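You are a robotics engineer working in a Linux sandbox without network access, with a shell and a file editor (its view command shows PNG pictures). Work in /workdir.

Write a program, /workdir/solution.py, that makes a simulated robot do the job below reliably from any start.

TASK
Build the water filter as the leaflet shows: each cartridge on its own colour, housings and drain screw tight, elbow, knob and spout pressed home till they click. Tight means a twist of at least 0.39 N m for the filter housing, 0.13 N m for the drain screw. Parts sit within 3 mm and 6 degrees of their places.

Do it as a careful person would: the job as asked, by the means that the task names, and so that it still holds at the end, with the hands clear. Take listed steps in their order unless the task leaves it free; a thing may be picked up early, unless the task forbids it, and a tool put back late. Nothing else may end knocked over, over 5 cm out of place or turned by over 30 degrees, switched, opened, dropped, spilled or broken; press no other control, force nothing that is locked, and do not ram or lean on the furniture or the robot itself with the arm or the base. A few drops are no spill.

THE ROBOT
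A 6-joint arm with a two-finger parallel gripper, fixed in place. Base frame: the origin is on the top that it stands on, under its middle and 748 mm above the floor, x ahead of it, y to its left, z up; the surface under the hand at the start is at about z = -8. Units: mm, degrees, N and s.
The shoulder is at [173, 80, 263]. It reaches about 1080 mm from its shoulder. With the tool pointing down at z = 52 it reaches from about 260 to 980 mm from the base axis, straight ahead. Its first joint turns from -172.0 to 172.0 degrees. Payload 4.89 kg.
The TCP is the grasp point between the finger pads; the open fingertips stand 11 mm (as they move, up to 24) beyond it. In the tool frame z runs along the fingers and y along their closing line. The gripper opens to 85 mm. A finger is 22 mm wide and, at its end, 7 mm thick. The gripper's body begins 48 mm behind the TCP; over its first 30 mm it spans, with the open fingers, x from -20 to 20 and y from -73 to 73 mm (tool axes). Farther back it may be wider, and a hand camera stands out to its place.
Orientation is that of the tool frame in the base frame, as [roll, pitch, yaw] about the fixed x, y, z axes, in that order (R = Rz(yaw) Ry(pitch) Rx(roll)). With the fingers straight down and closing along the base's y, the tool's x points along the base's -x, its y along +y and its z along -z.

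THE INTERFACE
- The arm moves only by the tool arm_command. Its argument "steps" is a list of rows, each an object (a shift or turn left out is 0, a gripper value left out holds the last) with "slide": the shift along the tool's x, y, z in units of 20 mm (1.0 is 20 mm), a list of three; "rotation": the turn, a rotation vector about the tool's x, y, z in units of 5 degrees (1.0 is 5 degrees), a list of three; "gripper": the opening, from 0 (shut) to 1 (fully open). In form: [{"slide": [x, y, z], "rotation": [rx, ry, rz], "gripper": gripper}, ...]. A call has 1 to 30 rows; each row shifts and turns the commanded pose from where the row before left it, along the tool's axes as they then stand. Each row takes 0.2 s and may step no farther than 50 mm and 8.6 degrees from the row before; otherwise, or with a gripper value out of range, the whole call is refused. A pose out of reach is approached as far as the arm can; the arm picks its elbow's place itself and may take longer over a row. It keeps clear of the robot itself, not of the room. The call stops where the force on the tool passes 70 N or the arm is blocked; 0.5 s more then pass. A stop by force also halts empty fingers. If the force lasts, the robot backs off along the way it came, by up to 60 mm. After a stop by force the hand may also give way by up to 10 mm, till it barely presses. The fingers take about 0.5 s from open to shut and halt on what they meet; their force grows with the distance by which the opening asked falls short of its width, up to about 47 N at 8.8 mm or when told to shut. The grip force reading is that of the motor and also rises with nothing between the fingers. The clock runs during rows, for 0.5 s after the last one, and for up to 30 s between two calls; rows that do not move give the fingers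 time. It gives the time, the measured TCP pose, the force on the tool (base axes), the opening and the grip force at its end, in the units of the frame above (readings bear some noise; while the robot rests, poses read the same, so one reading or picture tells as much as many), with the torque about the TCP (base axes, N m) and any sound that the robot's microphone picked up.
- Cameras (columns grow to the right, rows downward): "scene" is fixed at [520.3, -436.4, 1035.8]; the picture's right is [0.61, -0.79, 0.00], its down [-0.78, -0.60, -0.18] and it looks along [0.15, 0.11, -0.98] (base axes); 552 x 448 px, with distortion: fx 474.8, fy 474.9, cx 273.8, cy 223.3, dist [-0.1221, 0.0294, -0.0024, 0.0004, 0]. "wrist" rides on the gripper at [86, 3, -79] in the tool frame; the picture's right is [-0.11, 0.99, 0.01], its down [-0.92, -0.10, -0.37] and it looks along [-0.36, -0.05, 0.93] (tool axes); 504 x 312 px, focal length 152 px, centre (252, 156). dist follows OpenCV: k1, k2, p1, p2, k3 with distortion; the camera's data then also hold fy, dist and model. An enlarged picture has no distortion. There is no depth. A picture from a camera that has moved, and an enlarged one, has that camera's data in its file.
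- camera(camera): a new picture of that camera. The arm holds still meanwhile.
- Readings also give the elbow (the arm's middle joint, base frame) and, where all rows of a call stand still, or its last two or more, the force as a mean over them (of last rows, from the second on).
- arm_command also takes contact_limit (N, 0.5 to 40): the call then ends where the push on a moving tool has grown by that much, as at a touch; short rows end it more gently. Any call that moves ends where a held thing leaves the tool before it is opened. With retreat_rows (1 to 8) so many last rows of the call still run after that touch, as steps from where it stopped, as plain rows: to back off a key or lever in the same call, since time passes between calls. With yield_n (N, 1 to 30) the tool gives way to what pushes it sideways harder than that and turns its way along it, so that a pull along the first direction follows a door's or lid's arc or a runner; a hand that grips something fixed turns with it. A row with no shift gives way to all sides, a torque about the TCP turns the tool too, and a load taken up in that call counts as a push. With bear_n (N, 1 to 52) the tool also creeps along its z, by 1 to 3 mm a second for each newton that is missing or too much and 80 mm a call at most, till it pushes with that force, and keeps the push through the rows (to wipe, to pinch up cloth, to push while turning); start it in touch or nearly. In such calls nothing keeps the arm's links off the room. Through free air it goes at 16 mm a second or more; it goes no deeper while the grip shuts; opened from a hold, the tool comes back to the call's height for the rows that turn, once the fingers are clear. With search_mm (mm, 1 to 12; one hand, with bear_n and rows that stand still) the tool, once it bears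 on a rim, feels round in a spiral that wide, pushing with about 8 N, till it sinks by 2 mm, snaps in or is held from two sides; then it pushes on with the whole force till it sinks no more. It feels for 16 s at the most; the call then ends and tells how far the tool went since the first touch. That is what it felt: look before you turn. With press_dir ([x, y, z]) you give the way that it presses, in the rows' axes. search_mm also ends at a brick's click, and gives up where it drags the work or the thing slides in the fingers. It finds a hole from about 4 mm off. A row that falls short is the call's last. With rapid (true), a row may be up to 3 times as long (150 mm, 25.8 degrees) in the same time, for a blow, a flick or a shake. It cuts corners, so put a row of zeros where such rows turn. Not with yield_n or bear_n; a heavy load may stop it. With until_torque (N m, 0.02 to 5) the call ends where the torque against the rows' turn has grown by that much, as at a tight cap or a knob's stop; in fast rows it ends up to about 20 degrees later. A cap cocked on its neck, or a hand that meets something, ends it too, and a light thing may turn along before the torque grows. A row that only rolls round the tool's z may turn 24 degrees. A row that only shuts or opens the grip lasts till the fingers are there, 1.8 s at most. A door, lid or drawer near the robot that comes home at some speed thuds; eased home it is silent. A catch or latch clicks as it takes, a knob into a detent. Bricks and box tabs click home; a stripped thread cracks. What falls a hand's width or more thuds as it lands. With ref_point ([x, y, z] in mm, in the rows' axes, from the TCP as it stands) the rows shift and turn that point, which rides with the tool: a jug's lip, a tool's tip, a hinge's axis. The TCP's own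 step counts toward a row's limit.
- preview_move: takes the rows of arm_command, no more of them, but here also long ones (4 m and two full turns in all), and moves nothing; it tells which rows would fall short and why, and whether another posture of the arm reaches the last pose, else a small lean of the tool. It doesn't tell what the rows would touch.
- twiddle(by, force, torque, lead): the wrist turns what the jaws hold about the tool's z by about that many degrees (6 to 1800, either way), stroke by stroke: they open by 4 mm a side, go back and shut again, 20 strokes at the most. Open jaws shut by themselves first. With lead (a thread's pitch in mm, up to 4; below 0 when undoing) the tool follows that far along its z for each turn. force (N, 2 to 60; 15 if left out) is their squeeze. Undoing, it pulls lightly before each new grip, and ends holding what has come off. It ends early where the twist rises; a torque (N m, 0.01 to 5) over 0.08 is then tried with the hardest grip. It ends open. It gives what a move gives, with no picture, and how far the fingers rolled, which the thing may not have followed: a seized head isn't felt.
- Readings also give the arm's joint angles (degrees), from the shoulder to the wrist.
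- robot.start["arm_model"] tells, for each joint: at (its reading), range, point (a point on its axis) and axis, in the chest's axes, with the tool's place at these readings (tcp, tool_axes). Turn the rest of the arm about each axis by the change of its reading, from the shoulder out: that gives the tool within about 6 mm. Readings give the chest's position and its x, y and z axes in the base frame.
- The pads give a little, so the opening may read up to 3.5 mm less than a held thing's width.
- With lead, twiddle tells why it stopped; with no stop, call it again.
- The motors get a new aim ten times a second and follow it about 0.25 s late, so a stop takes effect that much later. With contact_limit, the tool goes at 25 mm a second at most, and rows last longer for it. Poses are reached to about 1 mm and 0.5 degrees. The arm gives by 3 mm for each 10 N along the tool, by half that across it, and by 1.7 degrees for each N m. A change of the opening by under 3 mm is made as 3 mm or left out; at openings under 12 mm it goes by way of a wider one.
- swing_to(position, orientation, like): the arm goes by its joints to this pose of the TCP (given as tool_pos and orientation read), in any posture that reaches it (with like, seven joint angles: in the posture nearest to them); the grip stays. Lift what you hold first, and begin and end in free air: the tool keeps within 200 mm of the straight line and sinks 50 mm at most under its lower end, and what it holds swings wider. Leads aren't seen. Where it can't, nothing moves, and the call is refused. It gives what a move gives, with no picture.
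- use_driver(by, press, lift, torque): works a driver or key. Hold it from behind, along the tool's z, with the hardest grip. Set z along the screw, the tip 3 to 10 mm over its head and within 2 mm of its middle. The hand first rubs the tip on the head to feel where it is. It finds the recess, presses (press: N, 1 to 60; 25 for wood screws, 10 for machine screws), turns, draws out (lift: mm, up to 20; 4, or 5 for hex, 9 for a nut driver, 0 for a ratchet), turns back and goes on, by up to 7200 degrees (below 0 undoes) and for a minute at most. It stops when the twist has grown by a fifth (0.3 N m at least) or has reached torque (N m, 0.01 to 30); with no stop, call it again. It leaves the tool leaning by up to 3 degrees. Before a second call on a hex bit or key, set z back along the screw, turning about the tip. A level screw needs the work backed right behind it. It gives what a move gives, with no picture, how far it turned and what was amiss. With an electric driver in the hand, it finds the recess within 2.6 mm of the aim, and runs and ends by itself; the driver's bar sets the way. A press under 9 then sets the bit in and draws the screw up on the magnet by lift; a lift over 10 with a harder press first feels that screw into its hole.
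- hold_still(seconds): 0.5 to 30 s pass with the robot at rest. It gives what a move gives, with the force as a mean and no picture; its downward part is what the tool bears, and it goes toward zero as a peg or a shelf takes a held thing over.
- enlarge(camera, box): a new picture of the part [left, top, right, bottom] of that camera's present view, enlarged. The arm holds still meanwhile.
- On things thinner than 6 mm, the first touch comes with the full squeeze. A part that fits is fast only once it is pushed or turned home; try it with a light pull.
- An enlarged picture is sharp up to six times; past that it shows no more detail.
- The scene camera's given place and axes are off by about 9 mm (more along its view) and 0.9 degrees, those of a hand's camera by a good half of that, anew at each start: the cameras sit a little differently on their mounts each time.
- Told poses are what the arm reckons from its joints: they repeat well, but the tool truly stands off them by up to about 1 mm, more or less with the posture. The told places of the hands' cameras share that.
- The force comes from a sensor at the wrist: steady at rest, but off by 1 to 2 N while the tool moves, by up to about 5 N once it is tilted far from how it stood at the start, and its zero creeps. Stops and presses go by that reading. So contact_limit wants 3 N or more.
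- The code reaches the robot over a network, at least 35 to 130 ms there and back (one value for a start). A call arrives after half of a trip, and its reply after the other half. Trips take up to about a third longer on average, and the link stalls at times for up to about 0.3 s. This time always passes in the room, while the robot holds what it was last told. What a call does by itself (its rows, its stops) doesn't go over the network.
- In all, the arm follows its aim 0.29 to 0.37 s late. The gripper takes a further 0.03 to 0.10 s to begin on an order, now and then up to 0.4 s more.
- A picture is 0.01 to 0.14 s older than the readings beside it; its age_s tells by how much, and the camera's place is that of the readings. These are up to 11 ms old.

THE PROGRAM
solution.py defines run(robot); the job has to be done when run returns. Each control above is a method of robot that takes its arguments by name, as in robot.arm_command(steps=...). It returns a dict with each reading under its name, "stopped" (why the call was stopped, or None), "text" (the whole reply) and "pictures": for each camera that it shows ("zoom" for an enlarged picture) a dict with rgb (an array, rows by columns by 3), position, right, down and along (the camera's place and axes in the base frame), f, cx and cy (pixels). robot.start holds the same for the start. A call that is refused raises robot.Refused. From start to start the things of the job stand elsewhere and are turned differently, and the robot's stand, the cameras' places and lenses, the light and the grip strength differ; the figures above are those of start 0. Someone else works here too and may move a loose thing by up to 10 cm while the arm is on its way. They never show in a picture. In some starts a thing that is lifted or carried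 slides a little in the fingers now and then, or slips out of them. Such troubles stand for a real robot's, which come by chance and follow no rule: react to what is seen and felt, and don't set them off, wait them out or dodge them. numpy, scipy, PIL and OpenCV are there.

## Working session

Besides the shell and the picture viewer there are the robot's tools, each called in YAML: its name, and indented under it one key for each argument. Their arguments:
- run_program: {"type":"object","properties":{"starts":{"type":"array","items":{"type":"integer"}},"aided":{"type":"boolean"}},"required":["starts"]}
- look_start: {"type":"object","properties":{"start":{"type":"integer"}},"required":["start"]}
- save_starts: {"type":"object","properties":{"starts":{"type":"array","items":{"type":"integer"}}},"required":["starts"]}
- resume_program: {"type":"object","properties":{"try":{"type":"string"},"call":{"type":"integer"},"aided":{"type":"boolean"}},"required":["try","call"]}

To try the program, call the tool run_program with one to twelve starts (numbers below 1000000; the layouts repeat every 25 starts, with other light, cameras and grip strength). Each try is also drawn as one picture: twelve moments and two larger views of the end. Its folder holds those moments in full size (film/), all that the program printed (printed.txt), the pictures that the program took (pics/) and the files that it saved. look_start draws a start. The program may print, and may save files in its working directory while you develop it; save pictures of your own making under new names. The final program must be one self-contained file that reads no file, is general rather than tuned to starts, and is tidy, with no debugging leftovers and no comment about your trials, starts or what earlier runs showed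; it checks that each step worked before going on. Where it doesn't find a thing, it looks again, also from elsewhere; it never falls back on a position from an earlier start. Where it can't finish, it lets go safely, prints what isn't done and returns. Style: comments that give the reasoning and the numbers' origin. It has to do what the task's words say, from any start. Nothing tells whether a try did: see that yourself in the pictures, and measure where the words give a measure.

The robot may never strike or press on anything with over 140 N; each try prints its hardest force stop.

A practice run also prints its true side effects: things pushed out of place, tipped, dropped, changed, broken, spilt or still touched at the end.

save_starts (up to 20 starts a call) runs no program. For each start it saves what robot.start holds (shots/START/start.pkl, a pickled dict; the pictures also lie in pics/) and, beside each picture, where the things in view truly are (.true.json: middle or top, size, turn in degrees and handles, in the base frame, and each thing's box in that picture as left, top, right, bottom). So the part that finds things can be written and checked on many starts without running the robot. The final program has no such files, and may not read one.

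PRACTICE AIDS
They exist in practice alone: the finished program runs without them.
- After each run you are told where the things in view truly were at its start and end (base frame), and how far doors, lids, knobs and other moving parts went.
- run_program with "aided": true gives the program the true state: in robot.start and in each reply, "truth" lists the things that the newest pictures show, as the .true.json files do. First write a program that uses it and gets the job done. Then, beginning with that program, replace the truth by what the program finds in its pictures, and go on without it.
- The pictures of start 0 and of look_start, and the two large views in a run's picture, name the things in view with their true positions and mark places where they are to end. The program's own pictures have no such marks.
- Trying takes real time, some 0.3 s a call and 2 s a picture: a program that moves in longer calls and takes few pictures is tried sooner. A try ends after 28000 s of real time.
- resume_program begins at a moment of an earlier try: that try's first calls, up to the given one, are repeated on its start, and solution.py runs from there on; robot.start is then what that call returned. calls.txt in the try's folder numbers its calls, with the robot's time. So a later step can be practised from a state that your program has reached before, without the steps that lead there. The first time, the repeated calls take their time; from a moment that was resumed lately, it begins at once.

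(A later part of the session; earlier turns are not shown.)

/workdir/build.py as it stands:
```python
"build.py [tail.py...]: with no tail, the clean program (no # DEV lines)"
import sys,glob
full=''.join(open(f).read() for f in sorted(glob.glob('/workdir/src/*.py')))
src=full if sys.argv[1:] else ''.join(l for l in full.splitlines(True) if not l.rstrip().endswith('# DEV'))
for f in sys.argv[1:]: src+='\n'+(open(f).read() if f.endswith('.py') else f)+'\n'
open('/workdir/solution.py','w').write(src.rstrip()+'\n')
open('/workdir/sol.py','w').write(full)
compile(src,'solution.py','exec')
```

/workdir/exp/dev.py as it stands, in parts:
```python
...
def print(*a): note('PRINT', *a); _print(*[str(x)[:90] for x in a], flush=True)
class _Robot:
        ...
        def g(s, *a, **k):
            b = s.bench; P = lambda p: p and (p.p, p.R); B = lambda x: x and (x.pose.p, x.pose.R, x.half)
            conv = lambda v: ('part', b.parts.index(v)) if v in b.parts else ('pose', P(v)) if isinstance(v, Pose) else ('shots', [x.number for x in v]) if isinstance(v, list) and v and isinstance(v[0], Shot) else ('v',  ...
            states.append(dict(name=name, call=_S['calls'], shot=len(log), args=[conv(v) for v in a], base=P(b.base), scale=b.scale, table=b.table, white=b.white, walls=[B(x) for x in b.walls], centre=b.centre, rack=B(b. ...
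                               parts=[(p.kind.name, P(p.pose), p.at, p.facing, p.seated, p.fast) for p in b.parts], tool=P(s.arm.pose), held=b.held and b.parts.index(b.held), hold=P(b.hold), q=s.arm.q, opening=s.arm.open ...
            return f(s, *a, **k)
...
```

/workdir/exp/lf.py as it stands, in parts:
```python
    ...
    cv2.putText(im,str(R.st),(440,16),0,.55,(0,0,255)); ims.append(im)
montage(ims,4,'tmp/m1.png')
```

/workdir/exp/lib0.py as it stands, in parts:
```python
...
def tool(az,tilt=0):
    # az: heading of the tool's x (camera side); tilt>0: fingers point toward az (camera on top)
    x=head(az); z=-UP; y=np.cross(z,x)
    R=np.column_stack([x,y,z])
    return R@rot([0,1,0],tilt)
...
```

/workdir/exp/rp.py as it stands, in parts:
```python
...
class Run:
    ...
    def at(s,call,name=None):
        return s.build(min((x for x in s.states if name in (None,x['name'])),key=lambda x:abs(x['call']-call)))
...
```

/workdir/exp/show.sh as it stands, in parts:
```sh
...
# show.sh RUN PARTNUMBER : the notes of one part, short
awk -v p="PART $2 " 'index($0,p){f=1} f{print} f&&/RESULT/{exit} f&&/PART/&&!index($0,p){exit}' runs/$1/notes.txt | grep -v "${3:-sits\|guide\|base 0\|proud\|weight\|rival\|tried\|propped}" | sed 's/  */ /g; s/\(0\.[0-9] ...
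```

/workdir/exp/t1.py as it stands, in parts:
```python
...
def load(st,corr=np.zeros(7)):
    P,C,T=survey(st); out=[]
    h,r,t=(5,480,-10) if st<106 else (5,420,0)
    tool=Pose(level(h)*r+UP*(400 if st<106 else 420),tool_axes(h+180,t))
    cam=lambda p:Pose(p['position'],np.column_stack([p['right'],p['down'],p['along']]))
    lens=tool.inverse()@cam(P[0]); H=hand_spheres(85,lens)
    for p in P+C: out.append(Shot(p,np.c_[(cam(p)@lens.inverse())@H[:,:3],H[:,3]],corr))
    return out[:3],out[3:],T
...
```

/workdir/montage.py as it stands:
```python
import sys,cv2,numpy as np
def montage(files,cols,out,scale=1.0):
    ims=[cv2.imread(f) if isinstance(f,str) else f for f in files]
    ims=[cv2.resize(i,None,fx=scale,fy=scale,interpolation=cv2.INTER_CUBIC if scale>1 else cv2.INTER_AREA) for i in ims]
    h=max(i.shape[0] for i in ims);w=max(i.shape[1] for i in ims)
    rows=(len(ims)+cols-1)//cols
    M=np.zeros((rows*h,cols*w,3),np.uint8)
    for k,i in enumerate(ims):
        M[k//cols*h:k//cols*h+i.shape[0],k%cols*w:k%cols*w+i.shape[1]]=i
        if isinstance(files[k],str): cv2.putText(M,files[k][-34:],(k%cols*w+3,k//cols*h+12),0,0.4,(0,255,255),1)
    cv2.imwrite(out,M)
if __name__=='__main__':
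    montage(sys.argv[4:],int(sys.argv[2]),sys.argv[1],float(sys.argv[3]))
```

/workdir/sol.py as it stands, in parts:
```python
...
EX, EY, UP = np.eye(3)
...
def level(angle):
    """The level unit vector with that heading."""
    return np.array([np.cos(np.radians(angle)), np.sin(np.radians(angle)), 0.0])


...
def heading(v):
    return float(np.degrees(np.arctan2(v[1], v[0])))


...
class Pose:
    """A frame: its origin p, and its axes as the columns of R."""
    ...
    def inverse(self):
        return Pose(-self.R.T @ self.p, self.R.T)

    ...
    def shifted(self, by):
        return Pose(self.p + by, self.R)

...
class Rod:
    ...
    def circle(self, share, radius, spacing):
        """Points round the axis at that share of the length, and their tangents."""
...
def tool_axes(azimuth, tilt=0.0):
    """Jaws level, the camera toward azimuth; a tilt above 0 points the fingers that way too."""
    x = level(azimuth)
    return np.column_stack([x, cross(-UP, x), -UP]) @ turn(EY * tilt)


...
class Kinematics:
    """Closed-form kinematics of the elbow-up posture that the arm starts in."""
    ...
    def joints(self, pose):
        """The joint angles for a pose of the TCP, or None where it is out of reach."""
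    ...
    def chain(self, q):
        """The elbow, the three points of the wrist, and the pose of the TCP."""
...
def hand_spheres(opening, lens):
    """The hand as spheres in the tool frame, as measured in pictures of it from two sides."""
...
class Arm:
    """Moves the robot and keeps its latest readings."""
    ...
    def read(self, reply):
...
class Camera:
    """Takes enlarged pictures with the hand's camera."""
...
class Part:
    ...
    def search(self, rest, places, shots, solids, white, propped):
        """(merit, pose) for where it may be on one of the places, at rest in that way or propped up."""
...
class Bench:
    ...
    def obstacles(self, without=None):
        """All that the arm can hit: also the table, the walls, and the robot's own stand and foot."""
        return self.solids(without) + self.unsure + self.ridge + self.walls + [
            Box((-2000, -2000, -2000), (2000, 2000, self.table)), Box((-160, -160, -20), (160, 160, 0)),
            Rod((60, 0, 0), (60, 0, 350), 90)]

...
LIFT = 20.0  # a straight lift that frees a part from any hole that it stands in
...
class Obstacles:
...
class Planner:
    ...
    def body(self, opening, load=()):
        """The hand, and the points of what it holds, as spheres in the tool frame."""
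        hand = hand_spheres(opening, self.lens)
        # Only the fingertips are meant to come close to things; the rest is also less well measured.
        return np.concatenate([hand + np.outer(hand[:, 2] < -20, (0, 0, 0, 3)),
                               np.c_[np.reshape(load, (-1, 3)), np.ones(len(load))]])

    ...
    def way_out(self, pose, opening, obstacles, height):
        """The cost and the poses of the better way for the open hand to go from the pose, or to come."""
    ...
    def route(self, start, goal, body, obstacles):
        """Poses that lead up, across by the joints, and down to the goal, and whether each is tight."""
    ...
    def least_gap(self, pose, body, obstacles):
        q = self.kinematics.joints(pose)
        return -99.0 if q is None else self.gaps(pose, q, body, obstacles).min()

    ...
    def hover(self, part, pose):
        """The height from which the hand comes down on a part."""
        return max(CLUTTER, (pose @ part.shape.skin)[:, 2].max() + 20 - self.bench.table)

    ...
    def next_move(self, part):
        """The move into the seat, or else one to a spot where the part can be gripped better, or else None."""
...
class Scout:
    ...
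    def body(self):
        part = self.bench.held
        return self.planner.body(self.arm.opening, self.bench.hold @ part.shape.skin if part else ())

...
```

```bash
cd /workdir && sed -n 208,230p runs/033_start274/notes.txt | cut -c1-160; echo ...; sed -n 246,260p runs/033_start274/notes.txt | cut -c1-160; echo ...; sed -n 277,312p runs/033_start274/notes.txt | cut -c1-160; ls runs/033_start264; sed -n 1,5p runs/033_start264/calls.txt
```

```text
429 #422   sits [ 0.6 -4.   2.3] lean 2.1 yaw 0.0
429 #422   proud 11.3
429 #422   stroke 330
434 #424   base 0.61 [-0.2 -0.3 -0. ] 0.24 [ 670.6 -302.7   -1.7]
446 #429   turned 330 [-0.5 -1.1  6.2] [ 1.7 -0.7  0.9] 0.08 38.8 17.8 False
456 #431   turned 660 [-0.7 -0.8  4. ] [0.  0.5 0.9] 0.07 38.8 17.7 False
479 #436   turned 990 [-0.4 -0.6  1.6] [0.1 0.4 0.9] 0.07 38.8 17.4 False
489 #439   turned 1067 [-1.1 -1.2  0.7] [-0.2  0.4  1.2] -0.24 38.5 17.9 stopped in row 18: the torque grew by th
495 #442     twist -164.8 0.42 [-1.1  1.5 10.6]
496 #443     twist -162.9 0.4 [1.1 1.1 9.6]
497 #444     twist -161.0 0.38 [ 0.6 -0.1  9.3]
498 #445     twist -159.1 0.43 [ 1.6 -0.2 10. ]
499 #446     twist -156.9 0.43 [0.9 0.7 9.3]
500 #447     twist -155.2 0.47 [0.3 1.1 9.7]
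501 #448     twist -152.8 0.56 [ 0.  -0.6  8.8]
505 #451   match housing 1 0.56 [ 0.5 -1.3  1. ] 0.3 TRUE[-0.1  0.5 -1.1] tilt 0
505 #451   sits [ 1.3 -0.4  1. ] lean 0.3 yaw 0.0
505 #451   proud 1.0
505 #451 PART 10 housing 0.0
505 #452   match black cartridge 1 0.17 [-0.1 -1.   3.6] 1.2 TRUE[22.2 10.8 -4.8] tilt 0
505 #454   base 0.24 [7.7 7.3 0. ] 6.63 [ 678.2 -295.4   -1.7]
512 #459   base sought 0.64 [18.1 17.7 -0. ] 15.77 [ 688.6 -285.    -1.7]
521 #463   match black cartridge 2 0.71 [-0.4  0.4  0. ] 1.3 TRUE[ 0.9 -1.7 -1.2] tilt 0
...
572 #520   proud 11.1
572 #520   stroke 330
581 #524   base 0.55 [ 1.3 -1.3 -0. ] 0.23 [ 689.2 -286.5   -1.7]
593 #529   turned 330 [ 1.6 -1.6  6.2] [-0.5  0.5  0.9] 0.05 38.1 18.4 False
604 #531   turned 660 [ 1.8 -1.6  3.7] [-0.4  0.6  1.1] 0.03 38.5 17.6 False
627 #536   turned 990 [ 1.6 -1.3  0.8] [-0.2  0.8  1.1] 0.04 38.5 17.8 False
639 #539   turned 1081 [ 1.5 -1.4  0.4] [-0.7  1.3  1.9] -0.3 37.4 16.9 stopped in row 21: the torque grew by th
644 #542     twist -165.1 0.63 [-1.8  2.  10.8]
646 #543   slow way out
649 #545   match housing 1 0.58 [ 1.6 -0.5  1.5] 0.4 TRUE[-0.7 -0.1 -1.5] tilt 0
649 #545   sits [1.  1.4 1.5] lean 0.4 yaw 0.0
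649 #545   proud 1.5
649 #545 PART 11 housing -76.0
649 #546   match white cartridge 1 0.32 [2.1 0.3 0.5] 2.8 TRUE[ 2.9  1.4 -1.7] tilt 0
649 #548   base 0.58 [1.  1.6 0. ] 3.08 [ 690.2 -285.    -1.7]
...
692 #575   proud 11.3
692 #575   stroke 330
701 #578   base 0.55 [ 1.6  0.7 -0. ] 0.54 [ 690.7 -284.1   -1.7]
714 #583   turned 330 [2.6 0.9 6. ] [-0.6  1.1  0.9] 0.08 39.2 18.1 False
725 #585   turned 659 [2.7 0.9 3.2] [-0.8  1.3  0. ] 0.07 39.2 18.3 False
748 #590   turned 989 [2.8 0.8 1. ] [-0.4  0.4  1.2] -0.04 39.2 18.6 False
759 #593   turned 1066 [3.1 0.7 0.5] [0.  1.6 4. ] -0.3 39.2 18.3 stopped in row 17: the torque grew by th
765 #596     twist -164.1 0.54 [-2.3  2.  11.4]
766 #597     twist -162.3 0.51 [-0.5  1.2 10.1]
767 #598     twist -159.8 0.3 [-2.2  1.1 11. ]
768 #599     twist -157.9 0.38 [-1.2  1.7 11.2]
769 #600     twist -156.0 0.33 [-0.9  1.7 11.4]
770 #601     twist -154.1 0.48 [-2.6  2.6 11.3]
771 #602     twist -152.0 0.58 [-1.9  2.1 11.1]
773 #603   slow way out
776 #605   match housing 1 0.55 [ 1.9 -0.3  0.7] 0.3 TRUE[-0.   0.6 -0.8] tilt 0
776 #605   sits [0.7 1.7 0.7] lean 0.3 yaw 0.0
776 #605   proud 0.7
776 #605 PART 12 drain screw -38.0
776 #605   plan az 125 tilt 0 -> az 195 tilt 0 cost 1 3 [ 634.7 -254.5   38.6]
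786 #608   match drain screw 1 0.64 [-0.1 -0.3 -0. ] 0.0 TRUE[ 0.6 -0.2 -0.1] tilt 0
796 #612   gripped 0.0 22.8 [0.  0.9 0.9] 30.6
797 #613 PRINT drain screw: the jaws missed it
807 #620   match drain screw 2 0.17 [ 2.3  1.7 -3.2] 1.4 TRUE[-63.7  54.1   1.1] tilt 90
816 #629   candidate drain screw 0.51 [ 463.  -392.1    9.7] -3.043083968972695e-05
823 #633   match drain screw 2 0.60 [ 0.   0.1 -0. ] 0.8 TRUE[ 0.   0.  -0.7] tilt 90
823 #633   sits [  85.5 -202.7  -41.8] lean 89.6 yaw 0.0
823 #633   plan az 138 tilt 40 -> az 150 tilt -50 cost 12 14 [ 634.7 -254.5   38.6]
827 #635   match drain screw 1 0.53 [ 0.5 -0.1  0. ] 0.5 TRUE[-0.5  0.1 -0.7] tilt 90
836 #639   gripped 23.1 22.8 [ 0.4  0.5 -1.1] 40.2
836 #640   match drain screw 1 0.65 [0.  0.1 0. ] 0.3 TRUE[-0.5  0.  -0.8] tilt 90
838 #641   weight 1.0 0.14
844 #643   in hand 0.70 0.70 aside 0.8 [-0.1 -0.2 -0.1] [ 0.1 -3.4 -0.3] TRUE[-0.  -0.2 -1. ] tilt 0 TRUE[ 0.1 -0.1 -1.1] tilt 0
844 #645   base 0.56 [-14.3   2.   -0. ] 9.40 [ 676.4 -282.1   -1.7]
844 #646   guide 0.84 [0.3 0.  0. ]
846 #648   in hand 0.65 0.57 aside 0.6 [ 1.3 -0.3 -1.4] [ 0.2  1.1 -0.3] TRUE[ 0.4 -1.  -0.6] tilt 1 TRUE[ 2.1 -1.9 -0.5] tilt 1
calls.txt
film
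film.png
log.pkl
notes.txt
pics
printed.txt
solution.py
1 3.9 s arm_command
2 4.0 s enlarge
3 4.0 s enlarge
4 4.1 s enlarge
5 4.2 s enlarge
```

```bash
cd /workdir && for r in runs/03[23]_*; do echo $r; grep "turned\|twist\|stroke\|PART 12" $r/notes.txt | awk '/PART 12/{exit} {print}' | sed 's/  */ /g; s/stopped in row.*/STOP/' | cut -c1-100 | head -0; grep "  base " $r/notes.txt | awk '{print}' | python3 -c "
import sys,re
out=[]
for l in sys.stdin:
    m=re.search(r'\] ([0-9.]+) \[',l)
    if m and float(m.group(1))>0.9: out.append((l.split()[0],m.group(1)))
print('   ',out)"; done
```

```text
runs/032_start253
    []
runs/032_start254
    []
runs/032_start255
    [('1127', '4.15'), ('1159', '4.56')]
runs/032_start256
    []
runs/032_start257
    []
runs/032_start258
    []
runs/032_start259
    [('1111', '2.85'), ('1129', '3.06')]
runs/032_start260
    []
runs/032_start262
    []
runs/032_start263
    []
runs/033_start264
    []
runs/033_start265
    []
runs/033_start266
    []
runs/033_start267
    []
runs/033_start270
    []
runs/033_start271
    []
runs/033_start274
    [('505', '6.63'), ('512', '15.77'), ('649', '3.08'), ('844', '9.40')]
runs/033_start275
    []
runs/033_start276
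    []
runs/033_start277
    []
```

```bash
cd /workdir && for r in runs/03[23]_*; do echo -n "$r: "; python3 - $r <<'E'
import sys,re
out=[];cur=None
for l in open(sys.argv[1]+'/notes.txt'):
    if 'stroke' in l: cur=[]; out.append((l.split()[-1],cur))
    m=re.search(r'twist \S+ (\S+) \[(.*)\]',l)
    if m: cur.append(m.group(1)); f=m.group(2).split()[2]
print(' | '.join(s+': '+' '.join(c) for s,c in out))
E
done; cat exp/rp.py | head -60
```

```text
runs/032_start253: 330: 0.18 0.27 0.54 0.87 | 330: 0.12 0.3 0.68 | 330: 0.22 0.46 0.77 | 45: 0.09 0.11 0.12 0.14 0.16 0.13 0.19 0.47
runs/032_start254: 330: 0.41 0.79 | 330: 0.44 1.62 | 330: 0.31 -0.07 0.79 | 50: 0.14 0.15 0.16 0.18 0.19 0.19 0.36
runs/032_start255: 330: 0.72 | 330: 0.67 | 330: 0.63 | 45: 0.11 0.11 0.23 0.37
runs/032_start256: 330: 0.3 0.6 | 330: 0.56 | 330: 0.19 0.86 | 45: 0.09 0.08 0.54
runs/032_start257: 330: 0.54 0.82 | 330: 0.6 | 330: 0.16 0.28 0.42 0.68 | 45: 0.15 0.15 0.24 0.52
runs/032_start258: 330: 0.35 0.76 | 330: 0.42 0.29 0.68 | 330: 0.51 | 45: 0.12 0.14 0.13 0.14 0.13 0.16 0.58
runs/032_start259: 330: 0.69 | 330: 0.48 0.45 0.38 0.42 0.36 0.2 0.29 0.42 0.65 | 330: 0.09 0.35 0.41 0.36 0.23 0.23 0.4 0.51 | 45: 0.06 0.06 0.08 0.07 0.28
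runs/032_start260: 330: 0.76 | 330: 0.18 0.41 0.67 | 330: 0.27 0.5 0.83 | 45: 0.11 0.11 0.14 0.13 0.13 0.33
runs/032_start262: 330: 0.27 0.58 | 330: 0.93 | 330: 0.26 0.23 0.8 | 40: 0.06 0.07 0.08 0.09 0.08 0.09 0.08 0.68
runs/032_start263: 330: 0.65 | 330: 0.69 | 330: 0.12 0.21 0.42 0.43 0.3 0.24 0.45 0.61 | 50: 0.08 0.08 0.1 0.1 0.11 0.13 0.12 0.02 0.1 0.16 0.17 0.17 0.18 0.16 0.19 0.16 0.23 0.14 0.23 0.32
runs/033_start264: 330: 0.81 | 330: 0.14 0.29 0.62
runs/033_start265: 330: 0.63 | 330: 0.3 0.65 | 330: 0.2 0.54 | 50: 0.18 0.66
runs/033_start266: 330: 0.3 0.57 | 330: 0.11 0.2 0.45 1.06 | 330: 0.66 | 50: 0.16 0.19 0.19 0.18 0.38
runs/033_start267: 330: 0.8 | 330: 0.42 0.3 0.5 | 330: 0.57 | 40: 0.06 0.07 0.07 0.08 0.57
runs/033_start270: 330: -0.05 0.52 | 330: 0.16 0.86 | 330: -0.45 0.93 | 45: 0.08 0.09 0.09 0.08 0.16 1.07
runs/033_start271: 330: 0.67 | 330: 0.09 0.2 0.47 0.75 | 330: 0.12 0.26 0.49 0.7 | 45: 0.11 0.12 0.11 0.27
runs/033_start274: 330: 0.42 0.4 0.38 0.43 0.43 0.47 0.56 | 330: 0.63 | 330: 0.54 0.51 0.3 0.38 0.33 0.48 0.58 | 45: 0.17 0.17 0.16 0.18 0.18 0.41
runs/033_start275: 330: 0.36 0.56 | 330: 0.97 | 330: 0.25 0.5 0.62 | 50: 0.13 0.14 0.14 0.14 0.14 0.14 1.04
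runs/033_start276: 330: 0.59 | 330: 0.75 | 330: 0.59 | 45: 0.07 0.09 0.1 0.11 0.12 0.12 0.11 0.11 0.17 0.28
runs/033_start277: 330: 0.26 0.43 0.72 | 330: 0.08 0.94 | 330: 0.15 0.3 0.23 0.65 | 45: 0.09 0.1 0.12 0.12 0.12 0.12 0.78
"replay: R=Run('018_start0'); f,args,shots=R.at(call,name) rebuilds the Fitter at a logged call; draw(shot,[(shape,pose,colour)])"
import sys; sys.path+=['.','exp']
from data import *
import types,sol,builtins
from montage import montage
np.set_printoptions(precision=1,suppress=True,linewidth=200)
sol.note=lambda *a:print(*a); sol._true=lambda *a:''
class Run:
    def __init__(s,name):
        s.d=glob.glob('/workdir/runs/'+name)[0]; s.L=pickle.load(open(s.d+'/log.pkl','rb')); s.F=files(s.d); s.lens=Pose(*s.L['lens'])
        s.first=np.r_[0,np.cumsum([r*c for r,c,*_ in s.L['log']])]; s.states=s.L['states']; s.st=int(s.d.split('start')[-1].split('_')[0])
    def shot(s,n):
        rows,cols,tp,tR,w=s.L['log'][n]; F=iter(s.F[s.first[n]:])
        sh=Shot(mosaic([[pic(next(F)) for i in range(cols)] for j in range(rows)]),carried(Pose(tp,tR),hand_spheres(w,s.lens)),s.L['cal'][3]); sh.tool=Pose(tp,tR); return sh
    def at(s,call,name=None):
        return s.build(min((x for x in s.states if name in (None,x['name'])),key=lambda x:abs(x['call']-call)))
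    def build(s,x):
        f=Fitter(types.SimpleNamespace(preview_move=lambda **k:{'text':''},start=pickle.load(open('shots/%d/start.pkl'%(s.st%25),'rb')))); b=f.bench
        f.camera.lens=f.planner.lens=s.lens
        P=lambda p:p and Pose(*p); B=lambda v:v and Box(-v[2],v[2],Pose(v[0],v[1]))
        b.base,b.scale,b.table,b.white,b.walls,b.rack,b.ridge,b.boards=P(x['base']),x['scale'],x['table'],x['white'],[B(v) for v in x.get('walls',[])],B(x['rack']),[B(x['ridge'])] if x['ridge'] else [],[B(v) for v in x['boards']]
        b.centre=P(s.states[0]['base']).p
        for name,pose,at,facing,seated,fast in x['parts']:
            p=Part([k for k,_ in KIT if k.name==name][0],b.scale,P(pose)); p.at,p.facing,p.seated,p.fast=at,facing,seated,fast; b.parts.append(p)
        f.arm.pose=f.arm.aim=P(x['tool']); f.arm.q=x['q']; f.arm.opening=x['opening']
        if x.get('held') is not None: b.held,b.hold=b.parts[x['held']],P(x['hold'])
        args=[b.parts[v] if t=='part' else P(v) if t=='pose' else [s.shot(n) for n in v] if t=='shots' else v for t,v in x['args']]
        n=iter(range(x['shot'],9999)); f.camera.look=lambda *a,**k:s.shot(next(n))
        return f,args,x
def draw(shot,items,solids=(),size=620,crop=None,gain=1.3):
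    im=np.clip(shot.rgb[...,::-1]*gain,0,255).astype('u1'); lo=np.zeros(2)
    if crop is not None:
        px=shot.project(crop); lo=np.clip(px.min(0)-25,0,None).astype(int); hi=(px.max(0)+25).astype(int); im=im[lo[1]:hi[1],lo[0]:hi[0]]
    k=size/max(im.shape); im=cv2.resize(im,None,fx=k,fy=k,interpolation=cv2.INTER_CUBIC)
    for (shape,pose),c in zip(items,[(0,255,0),(255,0,255),(0,255,255),(255,255,0)]*9):
        for u in (shot.project(shot.outline(shape,pose,7*shot.pixel_size(pose@shape.middle)/k,solids)[0])-lo+0.5)*k-0.5: cv2.circle(im,tuple((u*16).astype(int)),12,c,-1,cv2.LINE_AA,4)
    return im
```

```bash
cd /workdir && export OMP_NUM_THREADS=1 OPENBLAS_NUM_THREADS=1; cat > exp/r1.py <<'E'
import sys; sys.path+=['exp','.']
from rp import *
R=Run('033_start264')
f,args,x=R.at(620,'transfer')
part=args[0]; pl=f.planner; b=f.bench
mv=pl.next_move(part); g=mv.grasp
print(g.tool.p, heading(g.tool.y)+90, np.degrees(np.arcsin(g.tool.x[2])), f.arm.kinematics.joints(g.tool))
way=pl.way_out(g.tool,g.opening,Obstacles(b.obstacles()),pl.hover(part,part.pose))[1]
for p in way: print('out',p.p,f.arm.kinematics.joints(p))
b.held,b.hold=part,g.hold; f.arm.opening=38.4; f.arm.pose=f.arm.aim=g.tool.shifted(20*UP); f.arm.q=f.arm.kinematics.joints(f.arm.pose)
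depth=part.scale*(part.kind.entry-part.kind.rest)
above=mv.goal.shifted((depth+LIFT)*UP)@b.hold.inverse()
O=Obstacles(b.obstacles(part))
for p,t in pl.route(f.arm.pose,above,f.body(),O): print(p.p,t,f.arm.kinematics.joints(p),'%.0f'%pl.least_gap(p,f.body(),O))
print(f.arm.kinematics.low,f.arm.kinematics.high, f.arm.kinematics.origin)
E
python3 exp/r1.py
```

```text
[ 269.1 -243.5   30. ] 32.45832126330599 59.99999999999999 [-106.9   32.7  141.3  121.3   55.6   23.3]
out [ 269.1 -243.5   30. ] [-106.9   32.7  141.3  121.3   55.6   23.3]
out [ 269.1 -243.5   43.2] [-106.9   29.9  141.5  118.6   55.6   23.3]
out [ 269.1 -243.5   56.4] [-106.9   27.1  141.5  115.9   55.6   23.3]
out [ 269.1 -243.5   69.5] [-106.9   24.3  141.5  113.1   55.6   23.3]
out [ 269.1 -243.5   82.7] [-106.9   21.5  141.4  110.3   55.6   23.3]
out [ 269.1 -243.5   95.9] [-106.9   18.9  141.2  107.4   55.6   23.3]
out [ 269.1 -243.5  109.1] [-106.9   16.2  141.   104.5   55.6   23.3]
out [ 269.1 -243.5  122.2] [-106.9   13.7  140.6  101.5   55.6   23.3]
[ 269.1 -243.5   78.6] False [-106.9   22.4  141.5  111.2   55.6   23.3] 47
[ 269.1 -243.5  107.3] False [-106.9   16.6  141.   104.9   55.6   23.3] 76
[ 269.1 -243.5  135.9] False [-106.9   11.1  140.1   98.5   55.6   23.3] 90
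[ 269.1 -243.5  164.5] False [-106.9    6.1  138.7   92.1   55.6   23.3] 90
[ 269.1 -243.5  193.1] False [-106.9    1.6  137.    85.9   55.6   23.3] 90
[ 269.1 -243.5  221.7] False [-106.9   -2.4  135.    79.9   55.6   23.3] 89
[ 269.1 -243.5  221.7] False [-106.9   -2.4  135.    79.9   55.6   23.3] 89
[ 274.6 -242.9  229.8] False [-103.5   -3.9  133.2   80.2   57.1   22.3] 89
[ 280.7 -243.1  237.9] False [-100.2   -5.2  131.5   80.8   58.6   21.3] 88
[ 287.3 -244.   246.1] False [-96.8  -6.2 129.7  81.6  60.1  20.3] 88
[ 294.7 -245.6  254.3] False [-93.4  -7.  127.9  82.6  61.6  19.2] 88
[ 303.  -247.7  262.4] False [-90.1  -7.6 126.2  83.9  63.1  18.2] 88
[ 312.4 -250.1  270.2] False [-86.7  -8.1 124.5  85.4  64.6  17.2] 88
[ 322.8 -252.6  277.7] False [-83.4  -8.4 123.   87.1  66.1  16.2] 88
[ 334.4 -255.2  284.9] False [-80.   -8.5 121.5  89.1  67.6  15.2] 87
[ 347.3 -257.5  291.6] False [-76.7  -8.5 120.2  91.4  69.1  14.2] 87
[ 361.3 -259.3  298. ] False [-73.3  -8.5 119.   93.9  70.6  13.2] 87
[ 376.6 -260.5  303.9] False [-70.   -8.3 118.   96.7  72.1  12.2] 87
[ 393.  -260.8  309.2] False [-66.6  -8.  117.2  99.8  73.6  11.2] 87
[ 410.5 -260.   313.9] False [-63.3  -7.7 116.6 103.1  75.1  10.2] 87
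[ 428.9 -258.   318. ] False [-59.9  -7.2 116.2 106.7  76.6   9.2] 86
[ 448.1 -254.4  321.5] False [-56.6  -6.7 115.9 110.6  78.1   8.2] 86
[ 468.  -249.3  324.2] False [-53.2  -6.1 115.9 114.8  79.6   7.2] 85
[ 488.3 -242.3  326.2] False [-49.9  -5.4 116.1 119.2  81.1   6.2] 84
[ 508.9 -233.5  327.6] False [-46.5  -4.6 116.4 124.   82.6   5.2] 83
[ 529.4 -222.7  328.2] False [-43.2  -3.7 116.9 129.   84.1   4.2] 81
[ 549.7 -209.8  328. ] False [-39.8  -2.7 117.5 134.3  85.6   3.2] 80
[ 569.5 -194.9  327.2] False [-36.5  -1.4 118.3 139.9  87.1   2.2] 78
[ 588.5 -177.8  325.6] False [-33.1  -0.1 119.2 145.7  88.6   1.2] 76
[ 606.5 -158.8  323.4] False [-29.8   1.5 120.1 151.9  90.1   0.2] 74
[ 606.5 -158.8  323.4] False [-29.8   1.5 120.1 151.9  90.1   0.2] 74
[ 606.5 -158.8  295. ] False [-29.8   4.  122.5 156.7  90.1   0.2] 23
[ 606.5 -158.8  295. ] False [-29.8   4.  122.5 156.7  90.1   0.2] 23
[-166.  -91.   10.  -62.   18. -171.] [166. 108. 160. 269. 162. 171.] [ 60.    0.  262.8]
```

View /workdir/runs/033_start264/film.png

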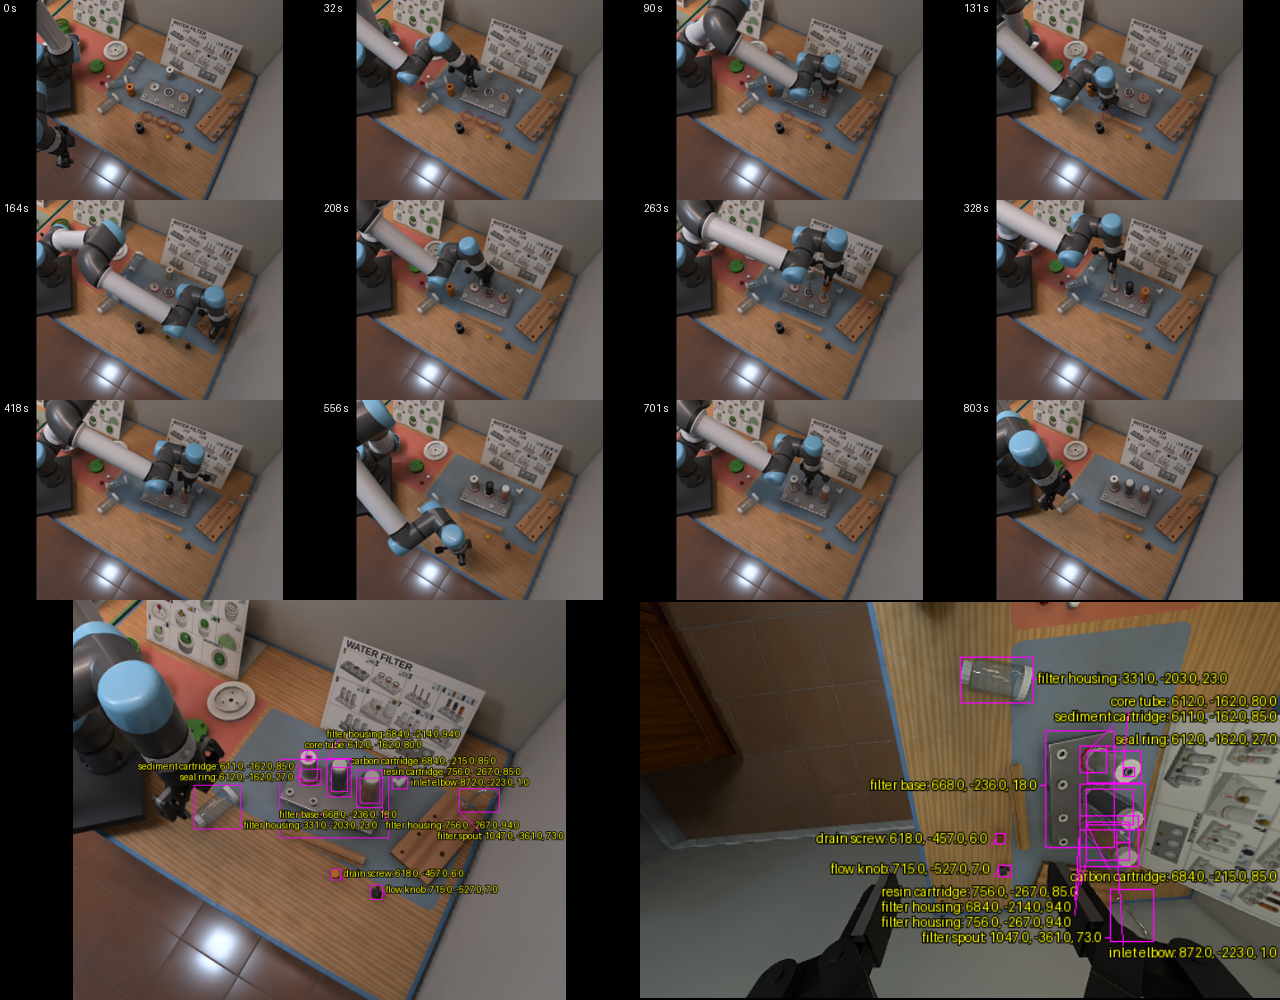

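```bash
cd /workdir && cat > exp/pv.py <<'E'
np.set_printoptions(precision=1, suppress=True, linewidth=200)
def run(robot):
    import pickle
    print(sorted(robot.start))
    st = dict(robot.start)
    if 'arm_model' not in st: print('no model'); return
    arm = Arm(robot); K = arm.kinematics
    print(arm.pose.p, arm.q)
    way = [arm.pose.shifted(k*28.6*UP) for k in range(7)]
    print(robot.preview_move(steps=list(map(row_between, way, way[1:])))['text'][:900])
    r = robot.arm_command(steps=list(map(row_between, way, way[1:])))
    print(r['text'][:900], r['stopped']); arm.read(r)
    print(arm.pose.p, arm.q)
E
python3 build.py exp/pv.py
```

```text
(no output)
```

resume_program:
  try: "033_start264"
  call: 631
  aided: true

```text
start 264: the program ran to its end; ended at 777 s after 2 calls; force stops 0; side effects: wf housing0 is still touched; picture: runs/034_start264/film.png
truly, at the start (base frame, mm): filter base middle [668.0, -235.0, 18.0], turned -36.0 degrees; seal ring middle [535.0, -318.0, 8.0], turned 139.0 degrees; core tube middle [857.0, -510.0, 53.0], turned -8.0 degrees; sediment cartridge middle [715.0, -97.0, 41.0], turned 113.0 degrees; seal ring middle [608.0, -364.0, 8.0], turned -54.0 degrees; core tube middle [919.0, -470.0, 53.0], turned -150.0 degrees; carbon cartridge middle [484.0, -386.0, 41.0], turned -39.0 degrees; seal ring middle [667.0, -414.0, 8.0], turned -43.0 degrees; core tube middle [980.0, -430.0, 53.0], turned 137.0 degrees; resin cartridge middle [473.0, -156.0, 41.0], turned 29.0 degrees; filter housing middle [331.0, -204.0, 22.0], turned -143.0 degrees; filter housing middle [396.0, -82.0, 23.0], turned 93.0 degrees; filter housing middle [531.0, 39.0, 23.0], turned 55.0 degrees; inlet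 elbow middle [872.0, -223.0, 1.0], turned -59.0 degrees; drain screw middle [618.0, -457.0, 6.0], turned 151.0 degrees; flow knob middle [715.0, -527.0, 7.0], turned 149.0 degrees
truly, at the end (base frame, mm): filter base middle [668.0, -236.0, 18.0], turned -36.0 degrees; seal ring middle [612.0, -162.0, 27.0], turned 152.0 degrees; sediment cartridge middle [611.0, -162.0, 85.0], turned 115.0 degrees; seal ring middle [756.0, -266.0, 27.0], turned -54.0 degrees; carbon cartridge middle [684.0, -215.0, 85.0], turned -11.0 degrees; seal ring middle [684.0, -214.0, 27.0], turned -29.0 degrees; core tube middle [612.0, -162.0, 80.0], turned 137.0 degrees; resin cartridge middle [756.0, -267.0, 85.0], turned 42.0 degrees; filter housing middle [330.0, -204.0, 143.0], turned -128.0 degrees; filter housing middle [684.0, -214.0, 94.0], turned -138.0 degrees; filter housing middle [756.0, -267.0, 94.0], turned -10.0 degrees; inlet elbow middle [872.0, -223.0, 1.0], turned -59.0 degrees; drain screw middle [618.0, -457.0, 6.0], turned 151.0 degrees; flow knob middle [715.0, -527.0, 7.0], turned 149.0 degrees; filter spout middle [1047.0, -361.0, 73.0], turned 78.0 degrees; pinion gear middle [305.0, -45.0, 2.0], turned -42.0 degrees
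['arm_model', 'chest axes', 'chest position', 'contact_force', 'elbow', 'grasp_force', 'grip_width', 'joint angles', "joints allow a turn about the tool's z of", 'orientation', 'pictures', 'stopped', 'text', 'time', 'tool_pos', 'truth', 'wrist_torque']
[ 268.1 -243.9   50. ] [-107.1   28.1  141.9  117.9   55.7   23.7]
would fall short: row 4, 5, 6 (row 4: the arm would meet the robot's body; short by 13.0 mm and 0.0 degrees; no clear posture reaches the last pose from here; it does with the tool turned by [6.0, 4.0, 13.0] degrees about the base axes)
time: 776.9
tool_pos: [267.1, -243.6, 152.0]
orientation: [-180.0, -59.6, 32.0]
contact_force: [-0.4, -2.0, 2.4]
wrist_torque: [-0.13, 0.45, 0.16]
grip_width: 38.4
grasp_force: 37.3
joint angles: [-107.3, 7.8, 0.0, 139.7, 95.2, 55.8, 23.5]
elbow: [50.0, -56.9, 684.2]
out of reach, approached as far as the arm can: row 4 (row 4: the arm would meet the robot's body; short by 13.0 mm and 0.0 degrees)
joints allow a turn about the tool's z of: [150.0, -190.0]
chest position: [0.1, -0.1, 263.0]
chest axes: [[1.0, 0.0, 0.0], [0.0, 1.0, 0.0], [0.0, 0.0, 1.0]] None
[ 267.1 -243.6  152. ] [-107.3    7.8  139.7   95.2   55.8   23.5]
```

```bash
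cd /workdir && cat > exp/pv.py <<'E'
def run(robot):
    import pickle, re, time
    arm = Arm(robot); K = arm.kinematics; rng = np.random.default_rng(0); out = []; t0 = time.time()
    lens = Camera(arm).lens; hand = hand_spheres(85, lens)
    while len(out) < 1500 and time.time() - t0 < 900:
        b, r = rng.uniform(-75, 70), rng.uniform(200, 560)
        pose = Pose(r * level(b) + rng.uniform(10, 420) * UP, tool_axes(rng.uniform(0, 360), rng.uniform(-62, 62)))
        q = K.joints(pose)
        if q is None or abs(q[0]) < 85 and q[2] < 130: continue
        Q = np.linspace(arm.q, q, 30)
        way = [K.chain(j)[1] for j in Q]
        try: t = robot.preview_move(steps=list(map(row_between, way, way[1:])))['text']
        except robot.Refused as e: continue
        out.append((Q, t))
    pickle.dump(out, open('pv.pkl', 'wb')); print(len(out), sum('fall short' in t for _, t in out))
E
python3 build.py exp/pv.py
```

```text
(no output)
```

resume_program:
  try: "033_start264"
  call: 1
  aided: true

```text
start 264: the program crashed; ended at 4 s after 0 calls; force stops 0; side effects: none; picture: runs/035_start264/film.png
truly, at the start (base frame, mm): filter base middle [668.0, -235.0, 18.0], turned -36.0 degrees; seal ring middle [535.0, -318.0, 8.0], turned 139.0 degrees; core tube middle [857.0, -510.0, 53.0], turned -8.0 degrees; sediment cartridge middle [715.0, -97.0, 41.0], turned 113.0 degrees; seal ring middle [608.0, -364.0, 8.0], turned -54.0 degrees; core tube middle [919.0, -470.0, 53.0], turned -150.0 degrees; carbon cartridge middle [484.0, -386.0, 41.0], turned -39.0 degrees; seal ring middle [667.0, -414.0, 8.0], turned -43.0 degrees; core tube middle [980.0, -430.0, 53.0], turned 137.0 degrees; resin cartridge middle [473.0,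 -156.0, 41.0], turned 29.0 degrees; filter housing middle [331.0, -204.0, 22.0], turned -143.0 degrees; filter housing middle [396.0, -82.0, 23.0], turned 93.0 degrees; filter housing middle [531.0, 39.0, 23.0], turned 55.0 degrees; inlet elbow middle [872.0, -223.0, 1.0], turned -59.0 degrees; drain screw middle [618.0, -457.0, 6.0], turned 151.0 degrees; flow knob middle [715.0, -527.0, 7.0], turned 149.0 degrees
truly, at the end (base frame, mm): filter base middle [668.0, -235.0, 18.0], turned -36.0 degrees; seal ring middle [535.0, -318.0, 8.0], turned 139.0 degrees; core tube middle [857.0, -510.0, 53.0], turned -8.0 degrees; sediment cartridge middle [715.0, -97.0, 41.0], turned 113.0 degrees; seal ring middle [608.0, -364.0, 8.0], turned -54.0 degrees; core tube middle [919.0, -470.0, 53.0], turned -150.0 degrees; carbon cartridge middle [484.0, -386.0, 41.0], turned -39.0 degrees; seal ring middle [667.0, -414.0, 8.0], turned -43.0 degrees; core tube middle [980.0, -430.0, 53.0], turned 137.0 degrees; resin cartridge middle [473.0, -156.0, 41.0], turned 29.0 degrees; filter housing middle [331.0, -204.0, 22.0], turned -143.0 degrees; filter housing middle [396.0, -82.0, 23.0], turned 93.0 degrees; filter housing middle [531.0, 39.0, 23.0], turned 55.0 degrees; inlet elbow middle [872.0, -223.0, 1.0], turned -59.0 degrees; drain screw middle [618.0, -457.0, 6.0], turned 151.0 degrees; flow knob middle [715.0, -527.0, 7.0], turned 149.0 degrees
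Traceback (most recent call last):
  File "solution.py", line 2515, in run
    lens = Camera(arm).lens; hand = hand_spheres(85, lens)
           ~~~~~~^^^^^
  File "solution.py", line 727, in __init__
    self.arm, self.picture = arm, arm.robot.start['pictures']['wrist']
                                  ~~~~~~~~~~~~~~~~~~~~~~~~~~~^^^^^^^^^
KeyError: 'wrist'
```

```bash
cd /workdir && sed -i '/lens = Camera/d' exp/pv.py && python3 build.py exp/pv.py
```

```text
(no output)
```

resume_program:
  try: "033_start264"
  call: 1
  aided: true

```text
start 264: the program ran to its end; ended at 103 s after 1500 calls; force stops 0; side effects: none; picture: runs/036_start264/film.png
truly, at the start (base frame, mm): filter base middle [668.0, -235.0, 18.0], turned -36.0 degrees; seal ring middle [535.0, -318.0, 8.0], turned 139.0 degrees; core tube middle [857.0, -510.0, 53.0], turned -8.0 degrees; sediment cartridge middle [715.0, -97.0, 41.0], turned 113.0 degrees; seal ring middle [608.0, -364.0, 8.0], turned -54.0 degrees; core tube middle [919.0, -470.0, 53.0], turned -150.0 degrees; carbon cartridge middle [484.0, -386.0, 41.0], turned -39.0 degrees; seal ring middle [667.0, -414.0, 8.0], turned -43.0 degrees; core tube middle [980.0, -430.0, 53.0], turned 137.0 degrees; resin cartridge middle [473.0, -156.0, 41.0], turned 29.0 degrees; filter housing middle [331.0, -204.0, 22.0], turned -143.0 degrees; filter housing middle [396.0, -82.0, 23.0], turned 93.0 degrees; filter housing middle [531.0, 39.0, 23.0], turned 55.0 degrees; inlet elbow middle [872.0, -223.0, 1.0], turned -59.0 degrees; drain screw middle [618.0, -457.0, 6.0], turned 151.0 degrees; flow knob middle [715.0, -527.0, 7.0], turned 149.0 degrees
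truly, at the end (base frame, mm): filter base middle [668.0, -235.0, 18.0], turned -36.0 degrees; seal ring middle [535.0, -318.0, 8.0], turned 139.0 degrees; core tube middle [857.0, -510.0, 53.0], turned -8.0 degrees; sediment cartridge middle [715.0, -97.0, 41.0], turned 113.0 degrees; seal ring middle [608.0, -364.0, 8.0], turned -54.0 degrees; core tube middle [919.0, -470.0, 53.0], turned -150.0 degrees; carbon cartridge middle [484.0, -386.0, 41.0], turned -39.0 degrees; seal ring middle [667.0, -414.0, 8.0], turned -43.0 degrees; core tube middle [980.0, -430.0, 53.0], turned 137.0 degrees; resin cartridge middle [473.0, -156.0, 41.0], turned 29.0 degrees; filter housing middle [331.0, -204.0, 22.0], turned -143.0 degrees; filter housing middle [396.0, -82.0, 23.0], turned 93.0 degrees; filter housing middle [531.0, 39.0, 23.0], turned 55.0 degrees; inlet elbow middle [872.0, -223.0, 1.0], turned -59.0 degrees; drain screw middle [618.0, -457.0, 6.0], turned 151.0 degrees; flow knob middle [715.0, -527.0, 7.0], turned 149.0 degrees
1500 243
```

```bash
cd /workdir && export OMP_NUM_THREADS=1 OPENBLAS_NUM_THREADS=1; rm -f tmp/m1.png; cat > exp/pv2.py <<'E'
import sys; sys.path+=['exp','.']
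from rp import *
import re,collections
out=pickle.load(open('runs/036_start264/pv.pkl','rb'))
K=Kinematics(pickle.load(open('shots/14/start.pkl','rb')))
ok=[];bad=[];why=collections.Counter()
for Q,t in out:
    m=re.search(r'\(row (\d+): ([^;]*);',t)
    if m:
        n=int(m.group(1)); why[m.group(2)]+=1
        ok+=list(Q[10:n]); 
        if 'body' in m.group(2): bad.append(Q[n])
        else: print(m.group(2),Q[n])
    else: ok+=list(Q[10:])
print(why); ok=np.array(ok); bad=np.array(bad)
def feats(Qs):
    F=[]
    for q in Qs:
        (e,a,b,c),p=K.chain(q); F.append([e,a,b,c,p.p,p@np.array([86,3,-79.])])
    return np.array(F)
FO,FB=feats(ok),feats(bad)
pickle.dump((ok,bad,FO,FB),open('tmp/pv.pkl','wb'))
ims=[]
def plot(a,b,xr,yr,title):
    im=np.full((400,400,3),255,'u1')
    for P,c in((a,(200,200,200)),(b,(0,0,255))):
        for x,y in P: cv2.circle(im,(int((x-xr[0])/(xr[1]-xr[0])*400),400-int((y-yr[0])/(yr[1]-yr[0])*400)),1 if c[0] else 2,c,-1)
    cv2.putText(im,'%s %s %s'%(title,xr,yr),(3,14),0,0.42,(0,0,0)); cv2.rectangle(im,(0,0),(399,399),0); return im
for k,n in ((0,'elbow'),(1,'first'),(3,'third'),(4,'tcp')):
    ims.append(plot(FO[:,k,:2],FB[:,k,:2],(-400,600),(-700,300),n+' xy'))
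for k,n in ((0,'elbow'),(1,'first'),(3,'third'),(4,'tcp')):
    ims.append(plot(FO[:,k,::2],FB[:,k,::2],(-400,600),(0,1000),n+' xz'))
for i,j,a,b in((0,1,(-170,30),(-60,80)),(0,2,(-170,30),(60,165)),(2,3,(60,165),(0,270)),(1,2,(-60,80),(60,165))):
    ims.append(plot(ok[:,[i,j]],bad[:,[i,j]],a,b,'q%d q%d'%(i+1,j+1)))
cv2.imwrite('tmp/m1.png',np.vstack([np.hstack(ims[i:i+4]) for i in (0,4,8)]))
E
python3 exp/pv2.py | tail -30
```

```text
Counter({"the arm would meet the robot's body": 243})
```

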